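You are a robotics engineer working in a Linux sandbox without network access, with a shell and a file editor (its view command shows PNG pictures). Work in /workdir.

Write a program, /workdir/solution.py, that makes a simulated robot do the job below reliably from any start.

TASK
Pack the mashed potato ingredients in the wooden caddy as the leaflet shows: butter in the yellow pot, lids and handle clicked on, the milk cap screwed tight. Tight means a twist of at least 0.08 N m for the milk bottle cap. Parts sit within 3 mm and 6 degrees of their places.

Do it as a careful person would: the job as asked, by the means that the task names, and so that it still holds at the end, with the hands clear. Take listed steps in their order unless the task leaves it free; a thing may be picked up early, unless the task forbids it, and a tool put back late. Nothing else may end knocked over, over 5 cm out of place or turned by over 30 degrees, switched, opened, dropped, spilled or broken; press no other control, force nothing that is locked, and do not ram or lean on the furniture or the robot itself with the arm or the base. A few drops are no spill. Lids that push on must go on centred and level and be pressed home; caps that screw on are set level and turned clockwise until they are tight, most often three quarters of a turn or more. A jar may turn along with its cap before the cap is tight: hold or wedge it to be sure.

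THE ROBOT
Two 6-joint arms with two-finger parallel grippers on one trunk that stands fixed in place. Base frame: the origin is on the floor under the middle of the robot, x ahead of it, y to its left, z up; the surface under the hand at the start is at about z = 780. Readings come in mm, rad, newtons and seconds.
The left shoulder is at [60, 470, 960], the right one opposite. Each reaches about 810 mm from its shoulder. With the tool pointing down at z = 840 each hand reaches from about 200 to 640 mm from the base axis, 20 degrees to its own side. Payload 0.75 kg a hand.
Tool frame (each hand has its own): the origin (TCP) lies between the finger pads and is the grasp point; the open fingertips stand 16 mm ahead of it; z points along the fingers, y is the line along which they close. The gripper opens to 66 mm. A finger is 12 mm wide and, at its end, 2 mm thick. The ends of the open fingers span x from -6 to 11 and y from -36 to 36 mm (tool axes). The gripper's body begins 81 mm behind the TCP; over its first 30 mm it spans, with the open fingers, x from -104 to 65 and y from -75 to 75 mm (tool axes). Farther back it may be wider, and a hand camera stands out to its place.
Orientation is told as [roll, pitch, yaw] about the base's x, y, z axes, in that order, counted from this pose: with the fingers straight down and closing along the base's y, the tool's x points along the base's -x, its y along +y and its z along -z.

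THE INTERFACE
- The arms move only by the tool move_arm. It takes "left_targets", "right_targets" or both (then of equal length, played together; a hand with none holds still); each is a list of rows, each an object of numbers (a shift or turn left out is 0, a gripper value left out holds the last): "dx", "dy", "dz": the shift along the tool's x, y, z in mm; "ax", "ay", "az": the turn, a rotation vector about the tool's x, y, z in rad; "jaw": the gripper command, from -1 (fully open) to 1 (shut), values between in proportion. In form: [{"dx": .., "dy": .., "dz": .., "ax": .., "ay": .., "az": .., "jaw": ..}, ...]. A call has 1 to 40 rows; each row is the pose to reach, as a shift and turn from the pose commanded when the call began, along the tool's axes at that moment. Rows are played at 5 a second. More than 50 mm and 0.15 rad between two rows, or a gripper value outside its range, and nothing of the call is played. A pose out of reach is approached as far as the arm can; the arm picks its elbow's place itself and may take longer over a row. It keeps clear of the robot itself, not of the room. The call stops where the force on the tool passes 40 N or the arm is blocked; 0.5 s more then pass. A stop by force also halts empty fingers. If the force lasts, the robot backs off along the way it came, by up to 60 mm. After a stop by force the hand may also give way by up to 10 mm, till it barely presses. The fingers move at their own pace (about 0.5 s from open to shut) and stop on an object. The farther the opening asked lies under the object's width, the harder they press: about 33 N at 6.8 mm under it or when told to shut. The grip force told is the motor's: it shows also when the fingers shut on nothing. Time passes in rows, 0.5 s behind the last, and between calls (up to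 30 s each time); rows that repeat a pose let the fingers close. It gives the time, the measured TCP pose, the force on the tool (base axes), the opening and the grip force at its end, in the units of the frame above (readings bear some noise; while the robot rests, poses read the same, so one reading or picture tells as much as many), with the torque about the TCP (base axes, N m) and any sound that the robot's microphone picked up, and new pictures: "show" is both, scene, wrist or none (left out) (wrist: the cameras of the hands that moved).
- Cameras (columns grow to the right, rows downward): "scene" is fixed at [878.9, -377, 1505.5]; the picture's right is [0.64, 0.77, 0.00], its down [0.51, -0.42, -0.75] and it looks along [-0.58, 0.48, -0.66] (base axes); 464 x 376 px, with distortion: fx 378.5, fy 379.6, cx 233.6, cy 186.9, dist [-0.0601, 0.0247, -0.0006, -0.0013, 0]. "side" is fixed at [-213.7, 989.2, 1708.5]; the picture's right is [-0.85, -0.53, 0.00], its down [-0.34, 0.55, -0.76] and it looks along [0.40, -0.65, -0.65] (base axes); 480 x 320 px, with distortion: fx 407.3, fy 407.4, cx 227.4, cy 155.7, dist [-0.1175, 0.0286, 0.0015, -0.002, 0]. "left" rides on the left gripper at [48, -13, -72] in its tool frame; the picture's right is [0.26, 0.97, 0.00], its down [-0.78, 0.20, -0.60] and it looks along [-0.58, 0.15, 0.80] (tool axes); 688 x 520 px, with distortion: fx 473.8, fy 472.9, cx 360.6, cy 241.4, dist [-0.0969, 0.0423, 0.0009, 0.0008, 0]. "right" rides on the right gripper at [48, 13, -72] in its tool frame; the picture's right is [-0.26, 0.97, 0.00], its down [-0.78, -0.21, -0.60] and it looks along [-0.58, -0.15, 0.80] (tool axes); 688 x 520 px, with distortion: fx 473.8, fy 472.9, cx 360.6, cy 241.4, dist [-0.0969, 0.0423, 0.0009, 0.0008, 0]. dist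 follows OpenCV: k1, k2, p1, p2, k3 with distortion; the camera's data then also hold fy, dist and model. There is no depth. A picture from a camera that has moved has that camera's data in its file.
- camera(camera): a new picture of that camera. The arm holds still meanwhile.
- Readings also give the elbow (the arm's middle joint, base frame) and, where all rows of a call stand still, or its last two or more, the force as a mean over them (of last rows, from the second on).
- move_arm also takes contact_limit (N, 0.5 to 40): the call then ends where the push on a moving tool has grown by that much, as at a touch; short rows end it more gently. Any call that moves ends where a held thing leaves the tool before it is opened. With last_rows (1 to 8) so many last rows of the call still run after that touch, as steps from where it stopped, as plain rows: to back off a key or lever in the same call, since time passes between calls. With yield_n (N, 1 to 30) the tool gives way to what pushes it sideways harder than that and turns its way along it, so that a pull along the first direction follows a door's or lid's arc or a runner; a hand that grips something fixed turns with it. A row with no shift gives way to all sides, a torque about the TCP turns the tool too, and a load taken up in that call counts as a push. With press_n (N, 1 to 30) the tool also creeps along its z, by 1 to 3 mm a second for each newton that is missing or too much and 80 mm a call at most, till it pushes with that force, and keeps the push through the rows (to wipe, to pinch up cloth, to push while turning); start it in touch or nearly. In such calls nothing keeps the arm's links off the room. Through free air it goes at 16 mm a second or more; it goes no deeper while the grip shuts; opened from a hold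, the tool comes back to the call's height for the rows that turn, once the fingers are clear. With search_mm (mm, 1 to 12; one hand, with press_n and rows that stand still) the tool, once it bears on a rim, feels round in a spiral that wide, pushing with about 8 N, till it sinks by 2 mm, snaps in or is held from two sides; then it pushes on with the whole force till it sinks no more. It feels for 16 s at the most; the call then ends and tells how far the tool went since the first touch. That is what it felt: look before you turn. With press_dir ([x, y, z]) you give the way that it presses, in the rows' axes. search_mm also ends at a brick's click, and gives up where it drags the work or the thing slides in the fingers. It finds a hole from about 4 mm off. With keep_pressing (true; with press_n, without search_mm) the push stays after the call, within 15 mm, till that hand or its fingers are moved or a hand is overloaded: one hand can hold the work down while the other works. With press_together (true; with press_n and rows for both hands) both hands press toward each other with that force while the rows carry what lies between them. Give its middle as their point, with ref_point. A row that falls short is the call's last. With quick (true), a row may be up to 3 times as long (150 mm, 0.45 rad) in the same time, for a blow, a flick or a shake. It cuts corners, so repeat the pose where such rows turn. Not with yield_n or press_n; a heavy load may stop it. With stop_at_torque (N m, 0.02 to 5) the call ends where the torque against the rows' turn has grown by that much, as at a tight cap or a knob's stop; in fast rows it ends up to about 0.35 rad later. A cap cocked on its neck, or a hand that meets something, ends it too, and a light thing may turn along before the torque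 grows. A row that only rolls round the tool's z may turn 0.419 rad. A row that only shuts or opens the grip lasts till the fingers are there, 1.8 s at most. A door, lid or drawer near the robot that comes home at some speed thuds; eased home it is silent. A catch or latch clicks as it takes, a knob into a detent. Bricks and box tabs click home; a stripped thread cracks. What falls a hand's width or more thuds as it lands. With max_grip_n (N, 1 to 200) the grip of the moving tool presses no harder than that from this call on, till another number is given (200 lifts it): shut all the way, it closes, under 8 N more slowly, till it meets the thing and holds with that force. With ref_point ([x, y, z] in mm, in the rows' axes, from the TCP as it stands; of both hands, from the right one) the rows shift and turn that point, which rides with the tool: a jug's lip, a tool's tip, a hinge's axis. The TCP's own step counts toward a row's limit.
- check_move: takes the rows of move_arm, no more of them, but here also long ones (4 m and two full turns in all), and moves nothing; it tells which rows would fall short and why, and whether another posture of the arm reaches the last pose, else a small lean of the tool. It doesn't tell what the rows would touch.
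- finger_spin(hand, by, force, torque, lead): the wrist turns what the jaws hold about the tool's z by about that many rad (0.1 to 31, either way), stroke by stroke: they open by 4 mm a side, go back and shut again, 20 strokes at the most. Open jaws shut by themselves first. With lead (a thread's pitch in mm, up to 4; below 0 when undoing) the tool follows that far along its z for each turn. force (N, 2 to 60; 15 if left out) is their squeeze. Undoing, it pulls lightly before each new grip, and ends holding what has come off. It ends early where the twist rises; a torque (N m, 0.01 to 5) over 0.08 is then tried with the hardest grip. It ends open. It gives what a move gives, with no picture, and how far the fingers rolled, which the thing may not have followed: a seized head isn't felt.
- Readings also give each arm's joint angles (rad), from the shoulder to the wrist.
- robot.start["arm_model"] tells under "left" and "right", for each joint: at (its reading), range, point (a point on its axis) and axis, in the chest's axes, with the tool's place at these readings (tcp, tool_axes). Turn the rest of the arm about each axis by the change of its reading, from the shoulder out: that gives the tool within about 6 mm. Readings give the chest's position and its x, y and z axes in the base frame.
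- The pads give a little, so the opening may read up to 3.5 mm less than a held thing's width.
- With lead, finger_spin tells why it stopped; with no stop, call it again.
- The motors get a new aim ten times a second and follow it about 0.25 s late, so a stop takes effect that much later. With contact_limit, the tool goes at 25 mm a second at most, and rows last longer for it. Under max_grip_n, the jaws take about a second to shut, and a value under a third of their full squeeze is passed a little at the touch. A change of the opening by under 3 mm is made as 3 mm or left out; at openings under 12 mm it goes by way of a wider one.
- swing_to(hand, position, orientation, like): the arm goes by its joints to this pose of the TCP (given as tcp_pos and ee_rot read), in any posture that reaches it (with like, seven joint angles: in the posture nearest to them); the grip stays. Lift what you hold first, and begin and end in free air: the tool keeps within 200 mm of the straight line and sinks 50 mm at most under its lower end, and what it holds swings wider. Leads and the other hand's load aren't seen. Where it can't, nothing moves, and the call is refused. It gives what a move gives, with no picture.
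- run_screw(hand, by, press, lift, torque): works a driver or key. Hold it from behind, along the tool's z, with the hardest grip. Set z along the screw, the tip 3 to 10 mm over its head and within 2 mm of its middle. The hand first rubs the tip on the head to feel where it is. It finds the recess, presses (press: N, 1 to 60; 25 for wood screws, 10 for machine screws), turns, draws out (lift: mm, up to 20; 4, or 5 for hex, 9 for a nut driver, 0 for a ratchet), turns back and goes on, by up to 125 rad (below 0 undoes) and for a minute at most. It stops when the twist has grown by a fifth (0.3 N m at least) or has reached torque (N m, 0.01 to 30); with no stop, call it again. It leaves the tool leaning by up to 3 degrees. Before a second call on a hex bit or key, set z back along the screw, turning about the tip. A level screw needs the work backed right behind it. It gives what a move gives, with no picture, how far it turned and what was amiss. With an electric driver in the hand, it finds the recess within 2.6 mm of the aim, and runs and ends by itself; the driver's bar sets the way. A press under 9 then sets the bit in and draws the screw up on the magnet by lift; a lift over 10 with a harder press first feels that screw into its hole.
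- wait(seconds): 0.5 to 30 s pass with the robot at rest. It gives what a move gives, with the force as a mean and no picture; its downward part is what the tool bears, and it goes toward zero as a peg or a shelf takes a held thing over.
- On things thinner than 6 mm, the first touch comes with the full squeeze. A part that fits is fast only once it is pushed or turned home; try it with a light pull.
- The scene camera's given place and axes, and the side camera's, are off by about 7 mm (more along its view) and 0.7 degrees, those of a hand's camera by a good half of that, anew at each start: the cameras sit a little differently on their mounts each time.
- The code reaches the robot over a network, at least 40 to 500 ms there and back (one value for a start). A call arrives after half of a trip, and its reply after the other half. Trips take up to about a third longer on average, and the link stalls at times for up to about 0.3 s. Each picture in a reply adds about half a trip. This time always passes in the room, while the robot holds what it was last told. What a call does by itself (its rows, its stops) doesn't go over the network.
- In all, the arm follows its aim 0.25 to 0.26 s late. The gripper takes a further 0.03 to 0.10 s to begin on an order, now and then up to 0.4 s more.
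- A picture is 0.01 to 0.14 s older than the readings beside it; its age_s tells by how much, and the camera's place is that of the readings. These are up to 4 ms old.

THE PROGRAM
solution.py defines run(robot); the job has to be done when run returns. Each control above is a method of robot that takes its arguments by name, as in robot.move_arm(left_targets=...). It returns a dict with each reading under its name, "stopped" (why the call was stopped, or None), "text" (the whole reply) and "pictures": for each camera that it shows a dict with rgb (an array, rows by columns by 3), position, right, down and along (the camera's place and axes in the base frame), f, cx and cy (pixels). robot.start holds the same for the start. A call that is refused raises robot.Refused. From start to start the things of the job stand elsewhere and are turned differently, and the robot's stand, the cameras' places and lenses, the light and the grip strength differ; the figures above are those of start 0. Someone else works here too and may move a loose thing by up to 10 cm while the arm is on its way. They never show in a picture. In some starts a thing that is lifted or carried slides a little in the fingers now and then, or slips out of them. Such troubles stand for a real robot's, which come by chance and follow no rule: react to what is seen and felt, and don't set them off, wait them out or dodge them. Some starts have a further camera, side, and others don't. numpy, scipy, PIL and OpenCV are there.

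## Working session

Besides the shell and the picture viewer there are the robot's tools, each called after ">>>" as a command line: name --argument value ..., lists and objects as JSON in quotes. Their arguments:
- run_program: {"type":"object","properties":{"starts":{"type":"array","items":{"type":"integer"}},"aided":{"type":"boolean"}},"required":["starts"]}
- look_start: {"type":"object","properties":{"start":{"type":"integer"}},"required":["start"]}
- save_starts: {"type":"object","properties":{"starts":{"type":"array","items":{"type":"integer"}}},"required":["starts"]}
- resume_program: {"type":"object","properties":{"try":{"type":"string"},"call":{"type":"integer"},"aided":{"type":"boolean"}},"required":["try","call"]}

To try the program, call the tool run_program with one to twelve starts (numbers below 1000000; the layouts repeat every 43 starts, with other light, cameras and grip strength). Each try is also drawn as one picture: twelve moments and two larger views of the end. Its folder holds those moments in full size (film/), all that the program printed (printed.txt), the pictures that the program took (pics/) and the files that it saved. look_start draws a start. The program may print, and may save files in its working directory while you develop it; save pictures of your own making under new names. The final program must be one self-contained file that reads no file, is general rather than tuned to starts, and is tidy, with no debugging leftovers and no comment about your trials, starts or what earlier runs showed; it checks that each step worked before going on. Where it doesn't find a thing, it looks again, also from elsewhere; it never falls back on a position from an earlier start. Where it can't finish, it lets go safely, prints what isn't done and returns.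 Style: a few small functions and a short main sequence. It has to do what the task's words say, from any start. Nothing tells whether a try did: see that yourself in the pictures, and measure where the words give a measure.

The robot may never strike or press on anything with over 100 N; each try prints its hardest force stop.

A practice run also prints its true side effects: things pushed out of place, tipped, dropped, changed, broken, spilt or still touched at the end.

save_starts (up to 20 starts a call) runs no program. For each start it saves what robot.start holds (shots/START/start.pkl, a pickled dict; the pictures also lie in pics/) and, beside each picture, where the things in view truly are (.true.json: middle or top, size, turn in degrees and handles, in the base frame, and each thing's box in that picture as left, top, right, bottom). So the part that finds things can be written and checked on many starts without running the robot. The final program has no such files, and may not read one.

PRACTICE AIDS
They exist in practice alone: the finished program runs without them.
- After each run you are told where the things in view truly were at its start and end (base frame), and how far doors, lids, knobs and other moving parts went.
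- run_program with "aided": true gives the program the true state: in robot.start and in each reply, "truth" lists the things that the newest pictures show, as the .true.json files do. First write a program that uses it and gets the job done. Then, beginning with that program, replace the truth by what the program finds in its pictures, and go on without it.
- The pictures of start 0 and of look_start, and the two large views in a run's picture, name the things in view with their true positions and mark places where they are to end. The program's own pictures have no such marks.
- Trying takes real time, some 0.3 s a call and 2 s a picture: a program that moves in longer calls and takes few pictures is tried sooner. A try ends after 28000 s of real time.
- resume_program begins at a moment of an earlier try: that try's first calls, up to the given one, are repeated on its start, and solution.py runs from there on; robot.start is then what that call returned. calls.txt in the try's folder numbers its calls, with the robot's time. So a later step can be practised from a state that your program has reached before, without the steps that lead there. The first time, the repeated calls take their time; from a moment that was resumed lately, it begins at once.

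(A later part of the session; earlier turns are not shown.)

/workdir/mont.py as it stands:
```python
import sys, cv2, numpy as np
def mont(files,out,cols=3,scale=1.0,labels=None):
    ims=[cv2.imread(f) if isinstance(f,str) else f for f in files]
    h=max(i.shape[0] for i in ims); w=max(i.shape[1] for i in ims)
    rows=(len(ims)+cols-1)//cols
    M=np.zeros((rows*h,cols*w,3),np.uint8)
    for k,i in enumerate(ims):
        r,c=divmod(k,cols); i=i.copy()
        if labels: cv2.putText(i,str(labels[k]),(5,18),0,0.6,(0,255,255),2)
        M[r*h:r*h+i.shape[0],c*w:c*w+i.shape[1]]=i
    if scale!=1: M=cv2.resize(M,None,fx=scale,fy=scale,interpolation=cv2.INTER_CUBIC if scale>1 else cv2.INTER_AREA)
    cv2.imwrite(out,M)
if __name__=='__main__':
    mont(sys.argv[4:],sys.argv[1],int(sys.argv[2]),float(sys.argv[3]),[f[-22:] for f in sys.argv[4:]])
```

>>> run_program --starts '[0]' --aided true

```text
start 0: the program ran to its end; ended at 22 s after 14 calls; force stops 0; side effects: none; picture: runs/004_start0/film.png
truly, at the start (base frame, mm): long divider middle [460.0, -180.0, 811.0], turned -90.0 degrees; short divider middle [415.0, -180.0, 811.0], turned -90.0 degrees; short divider middle [370.0, -180.0, 811.0], turned -90.0 degrees; garlic pot middle [262.0, 501.0, 820.0], turned 151.0 degrees; celery leaves pot middle [253.0, 390.0, 820.0], turned -90.0 degrees; cream cheese pot middle [253.0, 305.0, 820.0], turned -90.0 degrees; butter pot middle [342.0, 464.0, 820.0], turned 167.0 degrees; butter cube middle [343.0, 390.0, 804.0], turned -78.0 degrees; small milk bottle middle [263.0, -95.0, 837.0], turned -90.0 degrees; salt shaker middle [308.0, -220.0, 823.0], turned -90.0 degrees; pepper shaker middle [361.0, -343.0, 811.0], turned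 -156.0 degrees; purple pot lid middle [433.0, 390.0, 798.0], turned -90.0 degrees; green pot lid middle [343.0, 305.0, 798.0], turned -90.0 degrees; blue pot lid middle [433.0, 475.0, 798.0], turned -90.0 degrees; yellow pot lid middle [433.0, 305.0, 798.0], turned -90.0 degrees; milk bottle cap middle [259.0, -335.0, 794.0], turned -33.0 degrees
truly, at the end (base frame, mm): long divider middle [460.0, -180.0, 811.0], turned -90.0 degrees; short divider middle [415.0, -180.0, 811.0], turned -90.0 degrees; short divider middle [370.0, -180.0, 811.0], turned -90.0 degrees; garlic pot middle [262.0, 501.0, 820.0], turned 151.0 degrees; celery leaves pot middle [253.0, 390.0, 820.0], turned -90.0 degrees; cream cheese pot middle [253.0, 305.0, 820.0], turned -90.0 degrees; butter pot middle [342.0, 464.0, 820.0], turned 167.0 degrees; butter cube middle [343.0, 390.0, 804.0], turned -78.0 degrees; small milk bottle middle [263.0, -95.0, 837.0], turned -90.0 degrees; salt shaker middle [308.0, -220.0, 823.0], turned -90.0 degrees; pepper shaker middle [361.0, -343.0, 811.0], turned -156.0 degrees; purple pot lid middle [433.0, 390.0, 798.0], turned -90.0 degrees; green pot lid middle [343.0, 305.0, 798.0], turned -90.0 degrees; blue pot lid middle [433.0, 475.0, 798.0], turned -90.0 degrees; yellow pot lid middle [433.0, 305.0, 798.0], turned -90.0 degrees; milk bottle cap middle [259.0, -335.0, 794.0], turned -33.0 degrees
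245.0], 'chest position': [0.1, -0.0, 959.8], 'chest axes': [[1.0, 0.0, 0.0], [0.0, 1.0, 0.0], [0.0, 0.0, 1.0]], 'truth': [{'name': 'long divider', 'centre': [460.0, -180.0, 811.0], 'size': [216.0, 5.0, 38.0], 'yaw': -90.0, 'tilt': 0, 'foot_top_z': [792.0, 830.0]}, {'name': 'short divider', 'centre': [415.0, -180.0, 811.0], 'size': [142.0, 5.0, 38.0], 'yaw': -90.0, 'tilt': 0, 'foot_top_z': [792.0, 830.0]}, {'name': 'short divider', 'centre': [370.0, -180.0, 811.0], 'size': [142.0, 5.0, 38.0], 'yaw': -90.0, 'tilt': 0, 'foot_top_z': [792.0, 830.0]}, {'name': 'garlic pot', 'centre': [262.0, 501.0, 820.0], 'size': [50.0, 50.0, 56.0], 'yaw': 151.0, 'tilt': 0, 'foot_top_z': [792.0, 848.0]}, {'name': 'celery leaves pot', 'centre': [253.0, 390.0, 820.0], 'size': [50.0, 50.0, 56.0], 'yaw': -90.0, 'tilt': 0, 'foot_top_z': [792.0, 848.0]}, {'name': 'cream cheese pot', 'centre': [253.0, 305.0, 820.0], 'size': [50.0, 50.0, 56.0], 'yaw': -90.0, 'tilt': 0, 'foot_top_z': [792.0, 848.0]}, {'name': 'butter pot', 'centre': [342.0, 464.0, 820.0], 'size': [50.0, 50.0, 56.0], 'yaw': 167.0, 'tilt': 0, 'foot_top_z': [792.0, 848.0]}, {'name': 'butter cube', 'centre': [343.0, 390.0, 804.0], 'size': [25.0, 25.0, 25.0], 'yaw': -78.0, 'tilt': 0, 'foot_top_z': [792.0, 817.0]}, {'name': 'small milk bottle', 'centre': [263.0, -95.0, 837.0], 'size': [48.0, 48.0, 91.0], 'yaw': -90.0, 'tilt': 0, 'foot_top_z': [792.0, 883.0]}, {'name': 'salt shaker', 'centre': [308.0, -220.0, 823.0], 'size': [28.0, 28.0, 63.0], 'yaw': -90.0, 'tilt': 0, 'foot_top_z': [792.0, 855.0]}, {'name': 'pepper shaker', 'centre': [361.0, -343.0, 811.0], 'size': [28.0, 28.0, 63.0], 'yaw': -156.0, 'tilt': 0, 'foot_top_z': [780.0, 843.0]}, {'name': 'purple pot lid', 'centre': [433.0, 390.0, 798.0], 'size': [56.0, 56.0, 13.0], 'yaw': -90.0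, 'tilt': 0, 'foot_top_z': [792.0, 805.0]}, {'name': 'green pot lid', 'centre': [343.0, 305.0, 798.0], 'size': [56.0, 56.0, 13.0], 'yaw': -90.0, 'tilt': 0, 'foot_top_z': [792.0, 805.0]}, {'name': 'blue pot lid', 'centre': [433.0, 475.0, 798.0], 'size': [56.0, 56.0, 13.0], 'yaw': -90.0, 'tilt': 0, 'foot_top_z': [792.0, 805.0]}, {'name': 'yellow pot lid', 'centre': [433.0, 305.0, 798.0], 'size': [56.0, 56.0, 13.0], 'yaw': -90.0, 'tilt': 0, 'foot_top_z': [792.0, 805.0]}, {'name': 'milk bottle cap', 'centre': [259.0, -335.0, 794.0], 'size': [35.0, 35.0, 15.0], 'yaw': -33.0, 'tilt': 23, 'foot_top_z': [777.0, 810.0]}], 'pictures': {}}
dict_keys(['stopped', 'text', 'taken', 'truth', 'pictures'])
```

```bash
cd /workdir; ls runs/004_start0 runs/004_start0/*/; cut -c1-400 runs/004_start0/printed.txt | grep -v -e elbow -e chest -e 'joint ang' | head -150; cat runs/004_start0/calls.txt | cut -c1-200
```

```text
runs/004_start0:
calls.txt
film
film.png
pics
printed.txt
solution.py

runs/004_start0/film/:
00_0s.png
01_5s.png
02_5s.png
03_10s.png
04_10s.png
05_17s.png
06_17s.png
07_22s.png
08_22s.png
09_22s.png
10_22s.png
11_22s.png

runs/004_start0/pics/:
000_left.json
000_left.png
000_right.json
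000_right.png
000_scene.json
000_scene.png
000_side.json
000_side.png
001_left.json
001_left.png
002_left.json
002_left.png
003_left.json
003_left.png
005_left.json
005_left.png
006_left.json
006_left.png
007_left.json
007_left.png
009_left.json
009_left.png
010_left.json
010_left.png
011_right.json
011_right.png
013_right.json
013_right.png
014_right.json
014_right.png
018_scene.json
018_scene.png
['Refused', 'start']
[420, 250, 1120] time: 2.0
left_tcp_pos: [420.3, 246.7, 1108.7]
left_ee_rot: [0.014, -0.358, -0.202]
left_force: [0.8, -0.9, -0.5]
left_mean force: [0.93, -1.07, -1.09]
left_torque: [0.05, 0.12, 0.02]
left_finger_gap: 66.0
left_finger_force: 0.1
right_tcp_pos: [347.1, -71.1, 1032.3]
right_ee_rot: [-0.012, 0.007, 0.002]
right_force: [0.5, 1.0, 0.7]
right_mean force: [0.48, 0.92, 0.6]
right_torque: [-0.06, 0.05, 0.02]
right_finger_gap: 66.0
right_finger_force: 0.0
left joints allow a turn about the tool's z of: [3.491, -2.618]
[450, 330, 1120] time: 3.6
left_tcp_pos: [452.7, 327.5, 1113.4]
left_ee_rot: [0.005, -0.469, -0.204]
left_force: [4.5, -2.5, 3.0]
left_mean force: [4.48, -1.96, 2.88]
left_torque: [0.07, 0.12, 0.02]
left_finger_gap: 66.0
left_finger_force: 0.2
right_tcp_pos: [347.1, -71.1, 1032.3]
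right_ee_rot: [-0.012, 0.007, 0.002]
right_force: [1.0, 1.4, 0.3]
right_mean force: [0.67, 0.44, 0.16]
right_torque: [0.02, 0.04, 0.01]
right_finger_gap: 66.0
right_finger_force: 0.1
left joints allow a turn about the tool's z of: [3.142, -2.793]
[500, 330, 1080] time: 5.2
left_tcp_pos: [495.1, 331.0, 1080.0]
left_ee_rot: [0.001, -0.482, -0.202]
left_force: [-4.6, 0.8, -2.3]
left_mean force: [-4.08, 1.4, -1.56]
left_torque: [0.06, 0.1, 0.03]
left_finger_gap: 66.0
left_finger_force: 0.1
right_tcp_pos: [347.1, -71.1, 1032.2]
right_ee_rot: [-0.012, 0.007, 0.002]
right_force: [0.4, 1.1, 0.5]
right_mean force: [0.4, 0.55, 0.63]
right_torque: [-0.03, 0.05, 0.0]
right_finger_gap: 66.0
right_finger_force: 0.1
left joints allow a turn about the tool's z of: [3.142, -2.793]
[500, 230, 1080] time: 7.0
left_tcp_pos: [498.2, 231.0, 1079.8]
left_ee_rot: [0.002, -0.489, -0.202]
left_force: [-3.8, 3.5, -2.1]
left_mean force: [-4.45, 2.92, -2.95]
left_torque: [-0.06, -0.09, -0.06]
left_finger_gap: 66.0
left_finger_force: 0.1
right_tcp_pos: [347.1, -71.1, 1032.2]
right_ee_rot: [-0.012, 0.007, 0.002]
right_force: [1.2, 0.5, 0.2]
right_mean force: [0.38, 0.73, 0.22]
right_torque: [-0.05, 0.05, -0.02]
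right_finger_gap: 66.0
right_finger_force: 0.1
left joints allow a turn about the tool's z of: [3.316, -2.618]
[470, 230, 1020] time: 8.6
left_tcp_pos: [471.8, 231.5, 1014.0]
left_ee_rot: [0.016, -0.38, -0.201]
left_force: [4.3, -2.5, 2.2]
left_mean force: [3.82, -2.43, 1.83]
left_torque: [0.11, 0.07, 0.03]
left_finger_gap: 66.0
left_finger_force: 0.0
right_tcp_pos: [347.1, -71.1, 1032.2]
right_ee_rot: [-0.012, 0.007, 0.002]
right_force: [0.6, -0.1, 0.4]
right_mean force: [0.54, 0.19, 0.47]
right_torque: [-0.02, 0.04, 0.0]
right_finger_gap: 66.0
right_finger_force: 0.0
left joints allow a turn about the tool's z of: [3.491, -2.618]
[470, 330, 1020] time: 10.4
left_tcp_pos: [470.6, 328.5, 1011.9]
left_ee_rot: [0.005, -0.366, -0.201]
left_force: [5.0, -1.9, 0.4]
left_mean force: [4.79, -1.86, 1.25]
left_torque: [0.06, 0.12, 0.02]
left_finger_gap: 66.0
left_finger_force: 0.1
right_tcp_pos: [347.1, -71.0, 1032.2]
right_ee_rot: [-0.012, 0.007, 0.002]
right_force: [0.1, 0.9, 0.4]
right_mean force: [0.03, 0.6, 0.38]
right_torque: [0.01, 0.05, -0.03]
right_finger_gap: 66.0
right_finger_force: 0.0
left joints allow a turn about the tool's z of: [3.142, -2.793]
[300, 200, 1020] time: 13.3
left_tcp_pos: [299.6, 201.8, 1022.3]
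left_ee_rot: [0.007, 0.4, 0.002]
left_force: [-3.8, 2.8, -3.1]
left_mean force: [-3.94, 3.13, -2.07]
left_torque: [-0.04, -0.15, 0.03]
left_finger_gap: 66.0
left_finger_force: 0.0
right_tcp_pos: [347.1, -71.0, 1032.1]
right_ee_rot: [-0.012, 0.007, 0.002]
right_force: [0.3, 0.6, -0.2]
right_mean force: [0.34, 0.34, 0.47]
right_torque: [0.02, 0.04, 0.01]
right_finger_gap: 66.0
right_finger_force: 0.0
left joints allow a turn about the tool's z of: [3.665, -2.269]
[300, 100, 1000] time: 15.1
left_tcp_pos: [300.6, 102.5, 1001.5]
left_ee_rot: [0.01, 0.4, 0.004]
left_force: [-3.7, 4.9, -2.0]
left_mean force: [-4.33, 4.88, -1.89]
left_torque: [-0.06, -0.12, 0.0]
left_finger_gap: 66.0
left_finger_force: 0.0
right_tcp_pos: [347.1, -71.0, 1032.1]
right_ee_rot: [-0.012, 0.007, 0.002]
right_force: [-0.1, 0.4, 0.6]
right_mean force: [0.32, 0.71, 0.46]
right_torque: [-0.01, 0.04, 0.02]
right_finger_gap: 66.0
right_finger_force: 0.0
left joints allow a turn about the tool's z of: [3.84, -2.094]
[330, -200, 1000] time: 17.1
left_tcp_pos: [300.6, 102.1, 1001.8]
left_ee_rot: [0.009, 0.4, 0.004]
left_force: [-3.5, 3.9, -2.1]
left_mean force: [-3.95, 4.89, -1.86]
left_torque: [-0.09, -0.1, -0.02]
left_finger_gap: 66.0
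left_finger_force: 0.0
right_tcp_pos: [332.4, -198.5, 995.1]
right_ee_rot: [-0.019, 0.416, -0.009]
right_force: [4.1, 4.4, 0.7]
right_mean force: [4.34, 3.62, 0.06]
right_torque: [-0.01, -0.16, -0.04]
right_finger_gap: 66.0
right_finger_force: 0.1
right joints allow a turn about the tool's z of: [2.269, -3.665]
[330, -200, 920] time: 18.9
left_tcp_pos: [300.6, 102.0, 1001.8]
left_ee_rot: [0.009, 0.4, 0.004]
left_force: [-3.0, 4.2, -1.2]
left_mean force: [-2.93, 3.71, -1.52]
1 2.0 s move_arm
2 3.6 s move_arm
3 5.2 s move_arm
4 7.0 s move_arm
5 8.6 s move_arm
6 10.4 s move_arm
7 13.3 s move_arm
8 15.1 s move_arm
9 17.1 s move_arm
10 18.9 s move_arm
11 20.5 s move_arm
12 20.6 s check_move
13 22.2 s wait
14 22.3 s camera
```

```bash
cd /workdir; python3 -c "
from mont import *
P='runs/004_start0/pics/'
mont([cv2.imread(P+'%03d_left.png'%i)[::-1,::-1] for i in [1,2,3,5,6,7]],'v/a.png',3,1)
mont([cv2.imread(P+f)[::-1,::-1] for f in ['009_left.png','010_left.png','011_right.png','013_right.png','014_right.png']],'v/b.png',3,1)
"; grep -n "row" runs/004_start0/printed.txt | cut -c1-900 | head
```

```text
245:{'stopped': None, 'text': 'right hand would fall short: row 1 (row 1: the arm is stretched; short by 135.0 mm and 0.0 rad; no clear posture reaches the last pose from here)', 'right hand would fall short': 'row 1 (row 1: the arm is stretched; short by 135.0 mm and 0.0 rad; no clear posture reaches the last pose from here)', 'truth': [{'name': 'long divider', 'centre': [460.0, -180.0, 811.0], 'size': [216.0, 5.0, 38.0], 'yaw': -90.0, 'tilt': 0, 'foot_top_z': [792.0, 830.0]}, {'name': 'short divider', 'centre': [415.0, -180.0, 811.0], 'size': [142.0, 5.0, 38.0], 'yaw': -90.0, 'tilt': 0, 'foot_top_z': [792.0, 830.0]}, {'name': 'short divider', 'centre': [370.0, -180.0, 811.0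], 'size': [142.0, 5.0, 38.0], 'yaw': -90.0, 'tilt': 0, 'foot_top_z': [792.0, 830.0]}, {'name': 'garlic pot', 'centre': [262.0, 501.0, 820.0], 'size': [50.0, 50.0, 56.0], 'yaw': 151.0, 'tilt': 0, 'foot_top_z': [792.0
```

View /workdir/v/a.png

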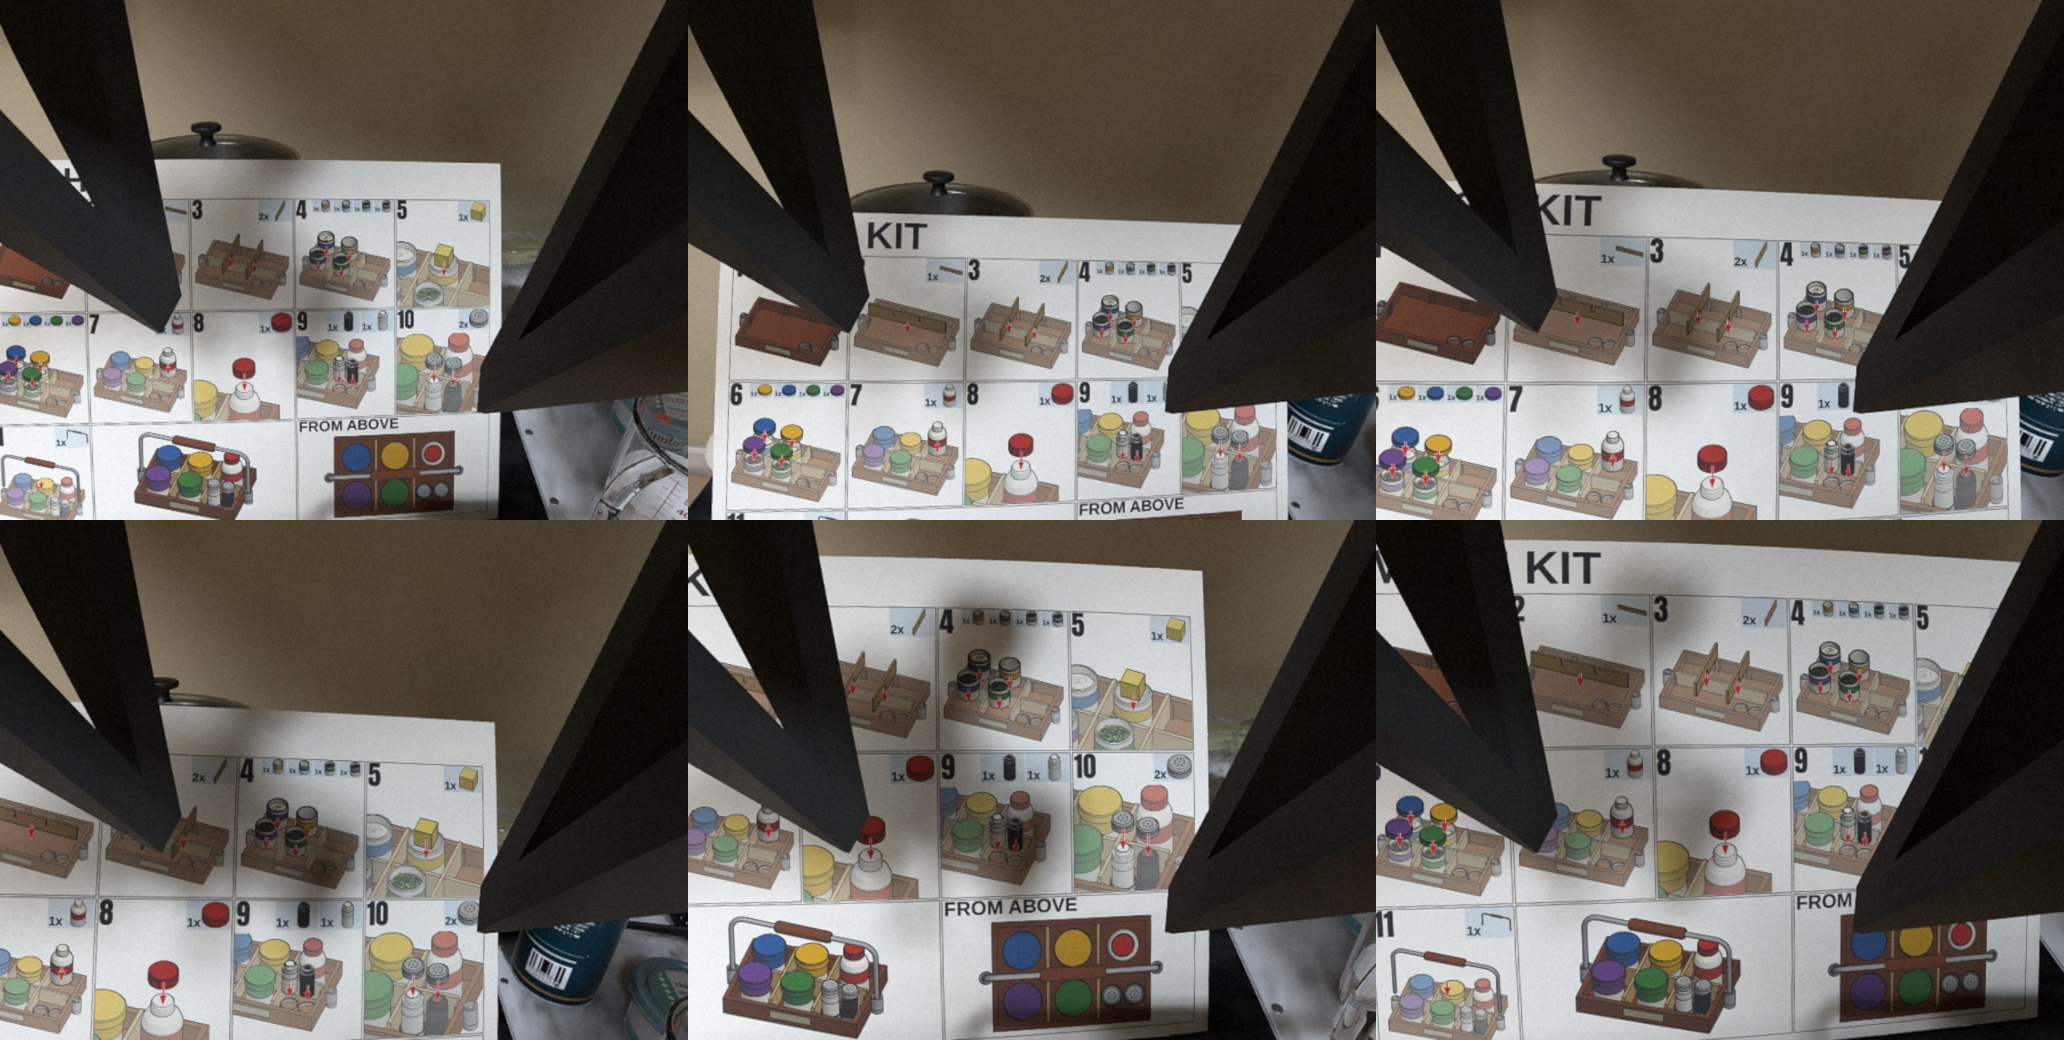

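View /workdir/v/b.png

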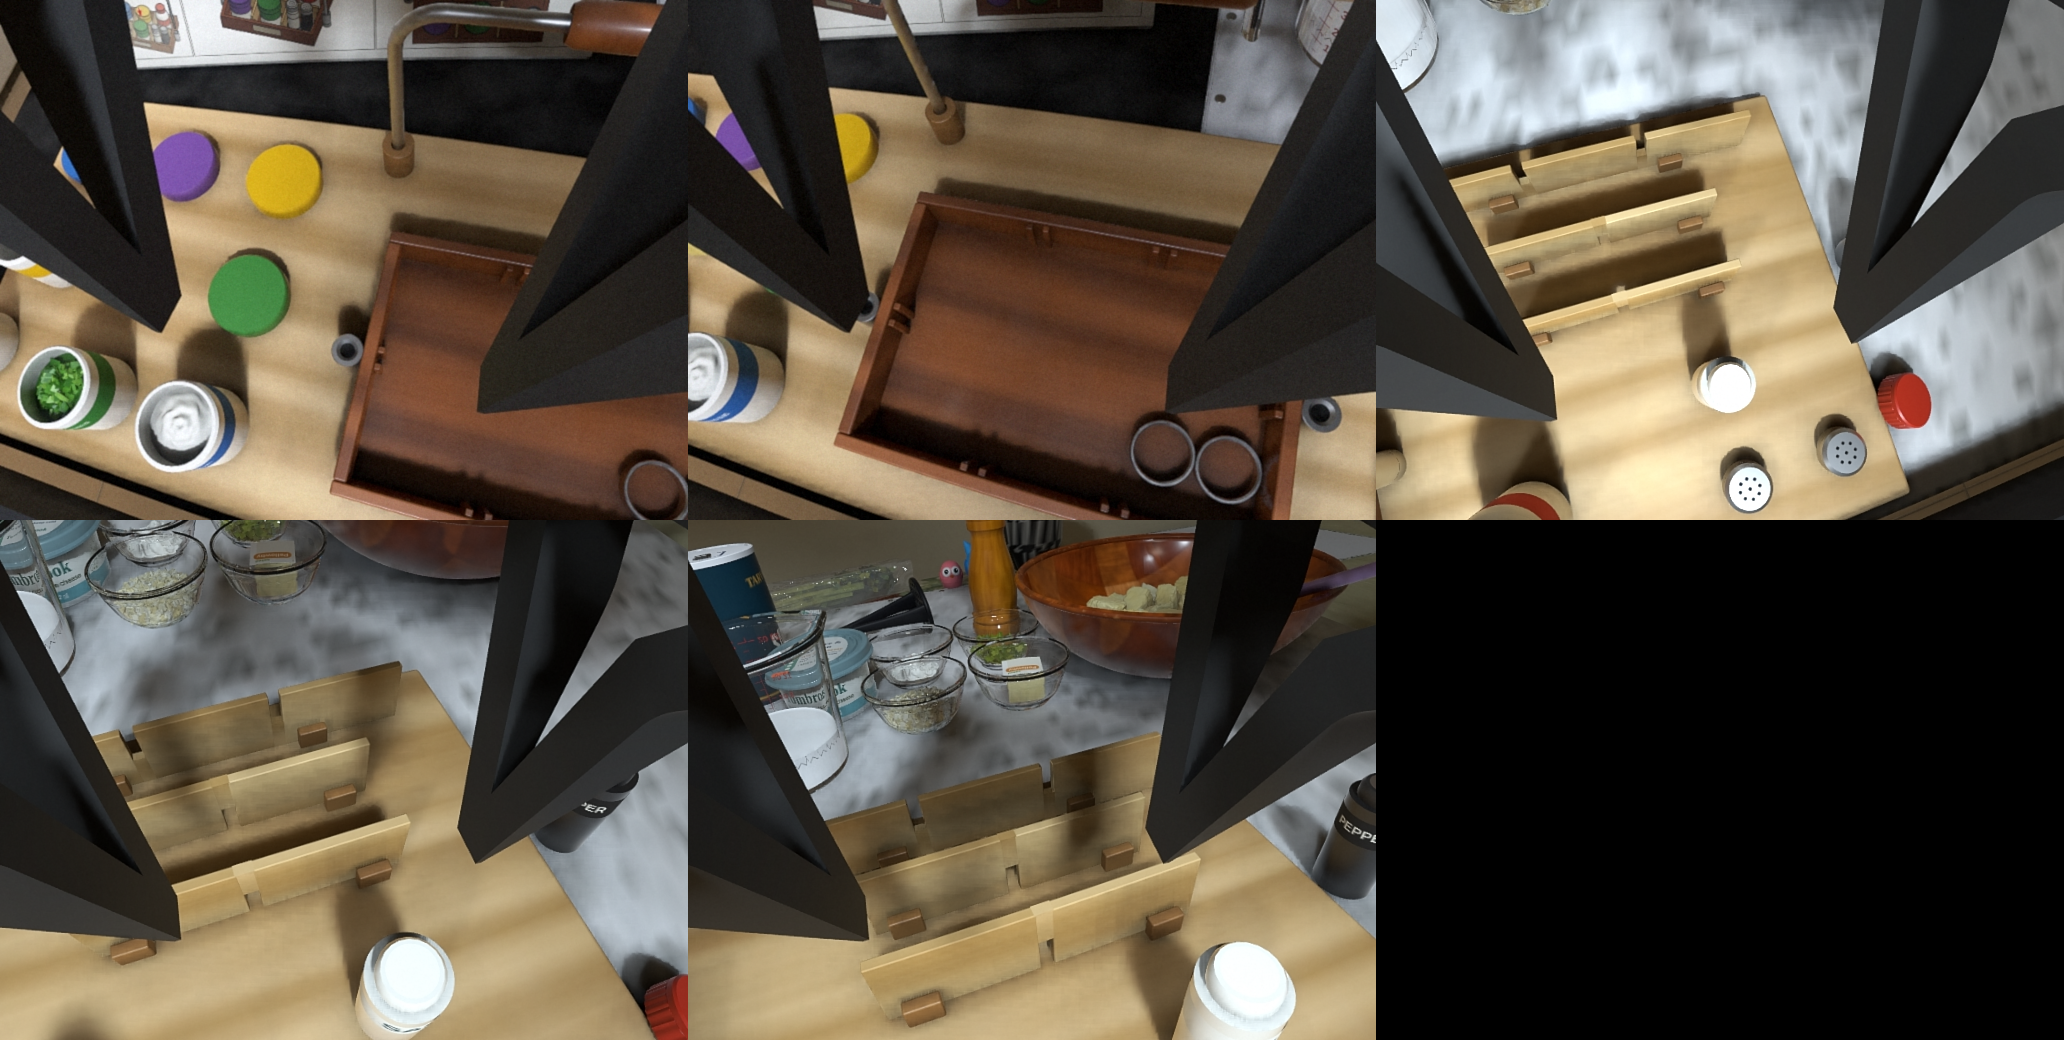

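```bash
cd /workdir; df -h . | tail -1
cat > devlog.py <<'E'
import pickle, numpy as np
class Logged:
    def __init__(s,robot):
        s._r=robot; s.Refused=robot.Refused; s.start=robot.start; s._f=open('log.pkl','wb'); s._put('start',{},robot.start); s.n=0
    def _put(s,name,kw,o):
        d={k:v for k,v in o.items() if k!='pictures'}
        d['pictures']={c:{**{k:v for k,v in p.items() if k!='rgb'},'sig':p['rgb'][::40,::40].copy()} for c,p in o.get('pictures',{}).items()}
        pickle.dump((name,kw,d),s._f); s._f.flush()
    def note(s,**kw):
        pickle.dump(('note',kw,{}),s._f); s._f.flush()
    def __getattr__(s,name):
        f=getattr(s._r,name)
        def call(**kw):
            o=f(**kw); s.n+=1; s._put(name,kw,o); return o
        return call
E
cat > loadlog.py <<'E'
import pickle, glob, cv2, numpy as np, os
def load(run,pics=True):
    if not os.path.isdir(run): run=glob.glob('/workdir/runs/%s_*'%run)[0]
    fn=glob.glob(run+'/**/log.pkl',recursive=True)[0]
    L=[]; f=open(fn,'rb')
    while True:
        try: L.append(pickle.load(f))
        except EOFError: break
    if pics:
        files={c:sorted(glob.glob(run+'/pics/*_%s.png'%c),key=lambda s:int(os.path.basename(s).split('_')[0])) for c in ['left','right','scene','side']}
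        for c in files:
            ps=[o['pictures'][c] for n,k,o in L if c in o.get('pictures',{})]
            fs=files[c]
            if len(fs)==len(ps):
                for p,x in zip(ps,fs): p['file']=x
            else:
                i=0
                for p in ps:
                    for j in range(i,len(fs)):
                        if np.array_equal(cv2.imread(fs[j])[::40,::40,::-1],p['sig']): p['file']=fs[j]; i=j+1; break
    return L
def rgb(p): return cv2.imread(p['file'])[:,:,::-1].copy()
E
cat > explore.py <<'E'
import numpy as np, cv2
from scipy.spatial.transform import Rotation as Rot
R0=np.diag([-1.,1,-1])
def ori(r,p,y): return Rot.from_euler('xyz',[r,p,y]).as_matrix()@R0
class Arm:
    def __init__(s,robot,h):
        s.r=robot; s.h=h
        s.p=np.array(robot.start[h+'_tcp_pos']); s.R=ori(0,0,0)
    def go(s,p,R,show='wrist',jaw=None,step=30,hold=2,**kw):
        d=s.R.T@(np.array(p)-s.p); a=Rot.from_matrix(s.R.T@R).as_rotvec()
        n=int(max(np.linalg.norm(d)/step,np.linalg.norm(a)/0.1))+1
        rows=[dict(zip(['dx','dy','dz','ax','ay','az'],map(float,np.r_[d,a]*min(k/n,1)))) for k in range(1,n+1+hold)]
        if jaw is not None:
            for r in rows: r['jaw']=jaw
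        s.r.note(hand=s.h,p=np.array(p,float),R=R)
        o=s.r.move_arm(**{s.h+'_targets':rows},show=show,**kw)
        s.p=np.array(p,float); s.R=R
        if o['stopped']: print(p,o['stopped'])
        return o
E
cat > e1.py <<'E'
from devlog import Logged
def run(robot):
    robot=Logged(robot)
    L=Arm(robot,'left'); R=Arm(robot,'right')
    rng=np.random.default_rng(1)
    T={t['name']:np.array(t['centre']) for t in robot.start['truth']}
    C=T['long divider']+[-135,280,-11]
    def views(A,sg,n,targets):
        k=0
        while k<n:
            tg=targets[k%len(targets)]+rng.uniform(-30,30,3)*[1,1,0]
            Rr=Rot.from_euler('z',-sg*0.6+rng.uniform(-1.2,1.2)).as_matrix()@ori(rng.uniform(-.2,.2),rng.uniform(-.4,.5),0)
            cam=tg-(Rr@np.array([-.58,.15*sg,.8]))*rng.uniform(220,360)
            p=cam-Rr@np.array([48,-13*sg,-72])
            w=p-200*Rr[:,2]
            if p[2]<930 or not 250<np.linalg.norm(w-[60,470*sg,960])<590 or (p[0]>C[0]+60 and p[2]<1010) or p[0]>C[0]+140 or p[0]<170: continue
            A.go(A.p+[0,0,max(0,1020-A.p[2])],A.R,show='none',hold=0)
            A.go([p[0],p[1],max(p[2],1020)],Rr,show='none',hold=0)
            A.go(p,Rr); k+=1
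    R.go([300,-400,1050],ori(0,0,0),show='none')
    views(L,1,36,[C,C+[0,60,0],C+[20,180,0]])
    L.go([300,400,1050],ori(0,0,0),show='none')
    views(R,-1,36,[C,C+[0,-60,0],C+[20,-180,0]])
    R.go([300,-400,1050],ori(0,0,0),show='none')
    for j in [-1,-.5,0,.5,1]: R.go(R.p,ori(0,0.3,0),jaw=j,hold=4)
E
cat explore.py devlog.py e1.py | grep -v '^from devlog' > solution.py
```

```text
/dev/vda        252G  1.5G   80G   2% /
```

>>> run_program --starts '[11,2]' --aided true

```text
start 11: the program ran to its end; ended at 405 s after 224 calls; force stops 0; side effects: none; picture: runs/005_start11/film.png
truly, at the start (base frame, mm): long divider middle [510.0, -280.0, 811.0], turned -90.0 degrees; short divider middle [465.0, -280.0, 811.0], turned -90.0 degrees; short divider middle [420.0, -280.0, 811.0], turned -90.0 degrees; garlic pot middle [303.0, 375.0, 820.0], turned -90.0 degrees; celery leaves pot middle [303.0, 290.0, 820.0], turned -90.0 degrees; cream cheese pot middle [303.0, 205.0, 820.0], turned -90.0 degrees; butter pot middle [393.0, 375.0, 820.0], turned -90.0 degrees; butter cube middle [393.0, 290.0, 804.0], turned -78.0 degrees; small milk bottle middle [313.0, -195.0, 837.0], turned -90.0 degrees; salt shaker middle [416.0, -167.0, 823.0], turned 128.0 degrees; pepper shaker middle [430.0, -469.0, 794.0], turned -179.0 degrees; purple pot lid middle [483.0, 290.0, 798.0], turned -90.0 degrees; green pot lid middle [393.0, 205.0, 798.0], turned -90.0 degrees; blue pot lid middle [483.0, 375.0, 798.0], turned -90.0 degrees; yellow pot lid middle [483.0, 205.0, 798.0], turned -90.0 degrees; milk bottle cap middle [298.0, -265.0, 799.0], turned -90.0 degrees
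truly, at the end (base frame, mm): long divider middle [510.0, -280.0, 811.0], turned -90.0 degrees; short divider middle [465.0, -280.0, 811.0], turned -90.0 degrees; short divider middle [420.0, -280.0, 811.0], turned -90.0 degrees; garlic pot middle [303.0, 375.0, 820.0], turned -90.0 degrees; celery leaves pot middle [303.0, 290.0, 820.0], turned -90.0 degrees; cream cheese pot middle [303.0, 205.0, 820.0], turned -90.0 degrees; butter pot middle [393.0, 375.0, 820.0], turned -90.0 degrees; butter cube middle [393.0, 290.0, 804.0], turned -78.0 degrees; small milk bottle middle [371.0, -216.0, 837.0], turned -90.0 degrees; salt shaker middle [416.0, -167.0, 823.0], turned 128.0 degrees; pepper shaker middle [430.0, -469.0, 794.0], turned -179.0 degrees; purple pot lid middle [483.0, 290.0, 798.0], turned -90.0 degrees; green pot lid middle [393.0, 205.0, 798.0], turned -90.0 degrees; blue pot lid middle [483.0, 375.0, 798.0], turned -90.0 degrees; yellow pot lid middle [483.0, 205.0, 798.0], turned -90.0 degrees; milk bottle cap middle [298.0, -265.0, 799.0], turned -90.0 degrees

start 2: the program ran to its end; ended at 400 s after 224 calls; force stops 0; side effects: none; picture: runs/005_start2/film.png
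truly, at the start (base frame, mm): long divider middle [510.0, -180.0, 811.0], turned -90.0 degrees; short divider middle [465.0, -180.0, 811.0], turned -90.0 degrees; short divider middle [420.0, -180.0, 811.0], turned -90.0 degrees; garlic pot middle [315.0, 499.0, 820.0], turned -2.0 degrees; celery leaves pot middle [303.0, 390.0, 820.0], turned -90.0 degrees; cream cheese pot middle [303.0, 305.0, 820.0], turned -90.0 degrees; butter pot middle [393.0, 475.0, 820.0], turned -90.0 degrees; butter cube middle [393.0, 390.0, 804.0], turned -78.0 degrees; small milk bottle middle [313.0, -95.0, 837.0], turned -90.0 degrees; salt shaker middle [358.0, -220.0, 823.0], turned -90.0 degrees; pepper shaker middle [278.0, -337.0, 811.0], turned -5.0 degrees; purple pot lid middle [483.0, 390.0, 798.0], turned -90.0 degrees; green pot lid middle [393.0, 305.0, 798.0], turned -90.0 degrees; blue pot lid middle [483.0, 475.0, 798.0], turned -90.0 degrees; yellow pot lid middle [483.0, 305.0, 798.0], turned -90.0 degrees; milk bottle cap middle [298.0, -165.0, 799.0], turned -90.0 degrees
truly, at the end (base frame, mm): long divider middle [510.0, -180.0, 811.0], turned -90.0 degrees; short divider middle [465.0, -180.0, 811.0], turned -90.0 degrees; short divider middle [420.0, -180.0, 811.0], turned -90.0 degrees; garlic pot middle [315.0, 499.0, 820.0], turned -2.0 degrees; celery leaves pot middle [303.0, 390.0, 820.0], turned -90.0 degrees; cream cheese pot middle [303.0, 305.0, 820.0], turned -90.0 degrees; butter pot middle [393.0, 475.0, 820.0], turned -90.0 degrees; butter cube middle [393.0, 390.0, 804.0], turned -78.0 degrees; small milk bottle middle [313.0, -95.0, 837.0], turned -90.0 degrees; salt shaker middle [358.0, -220.0, 823.0], turned -90.0 degrees; pepper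 shaker middle [278.0, -337.0, 811.0], turned -5.0 degrees; purple pot lid middle [483.0, 390.0, 798.0], turned -90.0 degrees; green pot lid middle [393.0, 305.0, 798.0], turned -90.0 degrees; blue pot lid middle [483.0, 475.0, 798.0], turned -90.0 degrees; yellow pot lid middle [483.0, 305.0, 798.0], turned -90.0 degrees; milk bottle cap middle [298.0, -165.0, 799.0], turned -90.0 degrees
```

```bash
cd /workdir; ls runs runs/*11
```

```text
runs:
003_start3
004_start0
005_start11
005_start2

runs/005_start11:
calls.txt
film
film.png
log.pkl
pics
printed.txt
solution.py
```

```bash
cd /workdir; cat > kin0.py <<'E'
import numpy as np
from scipy.spatial.transform import Rotation as Rot
R0=np.diag([-1.,1,-1])
def ori(r,p,y): return Rot.from_euler('xyz',[r,p,y]).as_matrix()@R0
def rv(v): return Rot.from_rotvec(v).as_matrix()
USE=[0,1,3,4,5,6]
def fk(m,q,chest=(0,0,960),full=False):
    R=np.eye(3); t=np.zeros(3); ax=[]; pt=[]
    for k,j in enumerate(USE):
        a=np.array(m['axis'][j]); a=a/np.linalg.norm(a); p=np.array(m['point'][j])
        ax.append(R@a); pt.append(R@p+t+chest)
        Q=rv(a*(q[k]-m['at'][j])); t=t+R@(p-Q@p); R=R@Q
    P=R@np.array(m['tcp'])+t+chest; O=R@np.array(m['tool_axes']).T
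    if full: return P,O,np.array(ax),np.array(pt)
    return P,O
def jac(m,q):
    P,O,ax,pt=fk(m,q,full=True)
    return np.vstack([np.cross(ax,P-pt).T,ax.T])
def ik(m,p,R,q):
    q=np.array(q,float)
    for i in range(8):
        P,O=fk(m,q); e=np.r_[p-P,Rot.from_matrix(R@O.T).as_rotvec()]
        q+=np.linalg.solve(jac(m,q),e)
    return q
E
python3 - <<'E'
from kin0 import *; from loadlog import *
np.set_printoptions(precision=2,suppress=True,linewidth=170)
for run in ['005_start11','005_start2']:
  L=load('runs/'+run,False); M=L[0][2]['arm_model']
  for h in ['left','right']:
    m=M[h]; E=[];D=[];T=[];Q=[]
    for i,(n,k,o) in enumerate(L):
        if n=='move_arm' and h+'_targets' in k and o['pictures']:
            q=np.array(o[h+'_joint angles'])[USE]; p=np.array(o[h+'_tcp_pos']); R=ori(*o[h+'_ee_rot'])
            P,O=fk(m,q); E.append(np.r_[p-P,1000*Rot.from_matrix(R@O.T).as_rotvec()])
            c=L[i-1][1]; qc=ik(m,c['p'],c['R'],q); qm=ik(m,p,R,q)
            J=jac(m,q); tau=J.T@np.r_[np.array(o[h+'_mean force'])/1000,o[h+'_torque']]
            D.append((qc-qm)*1000); T.append(tau); Q.append(q)
    E=np.array(E);D=np.array(D);T=np.array(T);Q=np.array(Q)
    print(run,h,'fk err',E.mean(0),E.std(0))
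    for j in range(6):
        a=np.polyfit(D[:,j],T[:,j],1); print('  j',j,'lag mrad',np.percentile(D[:,j],[5,25,50,75,95]),'tau',np.percentile(T[:,j],[5,25,50,75,95]),'kp',(a*[1000,1]),'res %.3f'%np.std(T[:,j]-np.polyval(a,D[:,j])))
o=[o for n,k,o in L if n=='move_arm' and o['pictures']][0]; print(o['truth'][5]); print(o.keys()); print(o['pictures']['left'].keys())
E
```

```text
005_start11 left fk err [-0.07 -0.02  0.03 -0.02  0.03  0.14] [0.24 0.19 0.3  1.   0.98 0.91]
  j 0 lag mrad [-3.35 -0.66  0.8   1.55  4.29] tau [-0.28 -0.1  -0.02  0.09  0.27] kp [-10.46  -0.01] res 0.172
  j 1 lag mrad [-33.07 -12.23   6.09  10.14  14.06] tau [-0.77 -0.67 -0.55 -0.39  0.23] kp [-4.15 -0.47] res 0.328
  j 2 lag mrad [-18.3   -8.67   8.69  14.69  22.71] tau [-1.99 -1.1  -0.77 -0.63  1.06] kp [ 0.43 -0.82] res 0.840
  j 3 lag mrad [-2.49 -0.83  0.26  2.43  5.14] tau [-0.07 -0.03  0.01  0.07  0.11] kp [-1.72  0.02] res 0.068
  j 4 lag mrad [-24.81 -19.5  -16.9    3.01   8.95] tau [-1.59 -0.52 -0.1  -0.03  0.81] kp [-2.02 -0.35] res 0.703
  j 5 lag mrad [-6.45 -3.43  1.32  3.99  9.41] tau [-0.02 -0.02  0.01  0.02  0.04] kp [0.06 0.  ] res 0.021
005_start11 right fk err [-0.03 -0.08 -0.08  0.    0.28 -0.05] [0.19 0.23 0.3  1.11 0.91 0.94]
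  j 0 lag mrad [-3.27 -1.57  0.31  1.69  4.77] tau [-0.17 -0.08  0.03  0.09  0.17] kp [-0.79 -0.  ] res 0.154
  j 1 lag mrad [-28.2    2.11   4.85   7.29  11.99] tau [-0.75 -0.59 -0.53 -0.39  0.09] kp [-0.33 -0.45] res 0.241
  j 2 lag mrad [ 2.39  9.68 12.54 15.97 22.13] tau [-1.52 -0.74 -0.64 -0.54  1.01] kp [-71.85   0.29] res 0.503
  j 3 lag mrad [-2.74  0.01  1.52  3.98  6.33] tau [-0.09 -0.04  0.01  0.06  0.16] kp [-1.94  0.02] res 0.077
  j 4 lag mrad [-22.51 -19.94 -16.62 -13.05 -10.89] tau [-1.07 -0.17 -0.1  -0.02  0.36] kp [30.31  0.28] res 0.475
  j 5 lag mrad [-8.13 -5.67 -1.81  2.49  7.84] tau [-0.02 -0.01  0.01  0.02  0.03] kp [1.6  0.01] res 0.017
005_start2 left fk err [ 0.01  0.09 -0.01  0.04 -0.15  0.02] [0.26 0.21 0.25 0.83 1.   1.  ]
  j 0 lag mrad [-4.07 -1.36  0.35  1.56  3.25] tau [-0.19 -0.06  0.01  0.07  0.18] kp [2.26 0.01] res 0.134
  j 1 lag mrad [-24.03  -1.28   4.8    8.58  15.7 ] tau [-0.69 -0.55 -0.45 -0.34  0.1 ] kp [-6.33 -0.38] res 0.284
  j 2 lag mrad [ 8.22 13.44 19.15 20.82 27.23] tau [-1.29 -0.74 -0.64 -0.55  0.12] kp [-48.75   0.24] res 0.582
  j 3 lag mrad [-2.7  -0.58  0.85  2.97  6.53] tau [-0.14 -0.03  0.    0.06  0.14] kp [-6.29  0.01] res 0.086
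  j 4 lag mrad [-27.29 -23.47 -20.53 -17.37 -14.37] tau [-0.76 -0.16 -0.07  0.02  0.32] kp [ 1.43 -0.09] res 0.444
  j 5 lag mrad [-10.67  -3.04   0.36   2.95   7.47] tau [-0.03 -0.01  0.    0.01  0.03] kp [-0.04  0.  ] res 0.018
005_start2 right fk err [-0.    0.01 -0.04 -0.27  0.17  0.01] [0.29 0.2  0.31 0.92 1.06 0.8 ]
  j 0 lag mrad [-3.82 -2.04  0.06  2.19  3.82] tau [-0.27 -0.07  0.05  0.15  0.33] kp [-18.47   0.05] res 0.210
  j 1 lag mrad [-37.04 -17.2    2.86   9.58  11.72] tau [-0.8  -0.68 -0.57 -0.44  0.16] kp [ 0.79 -0.48] res 0.314
  j 2 lag mrad [-4.76  0.5   6.   12.4  25.69] tau [-2.07 -1.43 -0.83 -0.66  1.12] kp [-33.18  -0.61] res 0.902
  j 3 lag mrad [-5.22 -1.75  0.1   1.53  5.1 ] tau [-0.1  -0.05  0.01  0.05  0.1 ] kp [-6.3  0. ] res 0.066
  j 4 lag mrad [-24.74 -16.61 -13.15  -8.81  -4.52] tau [-1.87 -1.11 -0.19 -0.06  0.39] kp [ 1.87 -0.47] res 0.727
  j 5 lag mrad [-7.66 -2.42  2.32  5.21  9.46] tau [-0.02 -0.01  0.01  0.02  0.04] kp [1.06 0.  ] res 0.020
{'name': 'cream cheese pot', 'centre': [303.0, 305.0, 820.0], 'size': [50.0, 50.0, 56.0], 'yaw': -90.0, 'tilt': 0, 'foot_top_z': [792.0, 848.0]}
dict_keys(['stopped', 'text', 'time', 'left_tcp_pos', 'left_ee_rot', 'left_force', 'left_mean force', 'left_torque', 'left_finger_gap', 'left_finger_force', 'left_joint angles', 'left_elbow', 'right_tcp_pos', 'right_ee_rot', 'right_force', 'right_mean force', 'right_torque', 'right_finger_gap', 'right_finger_force', 'right_joint angles', 'right_elbow', "left joints allow a turn about the tool's z of", 'chest position', 'chest axes', 'truth', 'pictures'])
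dict_keys(['position', 'right', 'down', 'along', 'f', 'cx', 'cy', 'fy', 'dist', 'model', 'age_s', 'sig'])
```

```bash
cd /workdir; python3 - <<'E'
from mont import *; from loadlog import *
L=load('runs/005_start2')
P=[p for n,k,o in L if n=='move_arm' for p in o['pictures'].values()]
print(len(P))
idx=list(range(0,72,3))+[76]
idx=[0,1,2,3,4,6,7,9,10,12,13,15,36,37,38,39,40,42,43,45]
mont([rgb(P[i])[::-1,::-1,::-1] for i in idx],'v/a.png',5,0.58,idx)
E
```

```text
77
```

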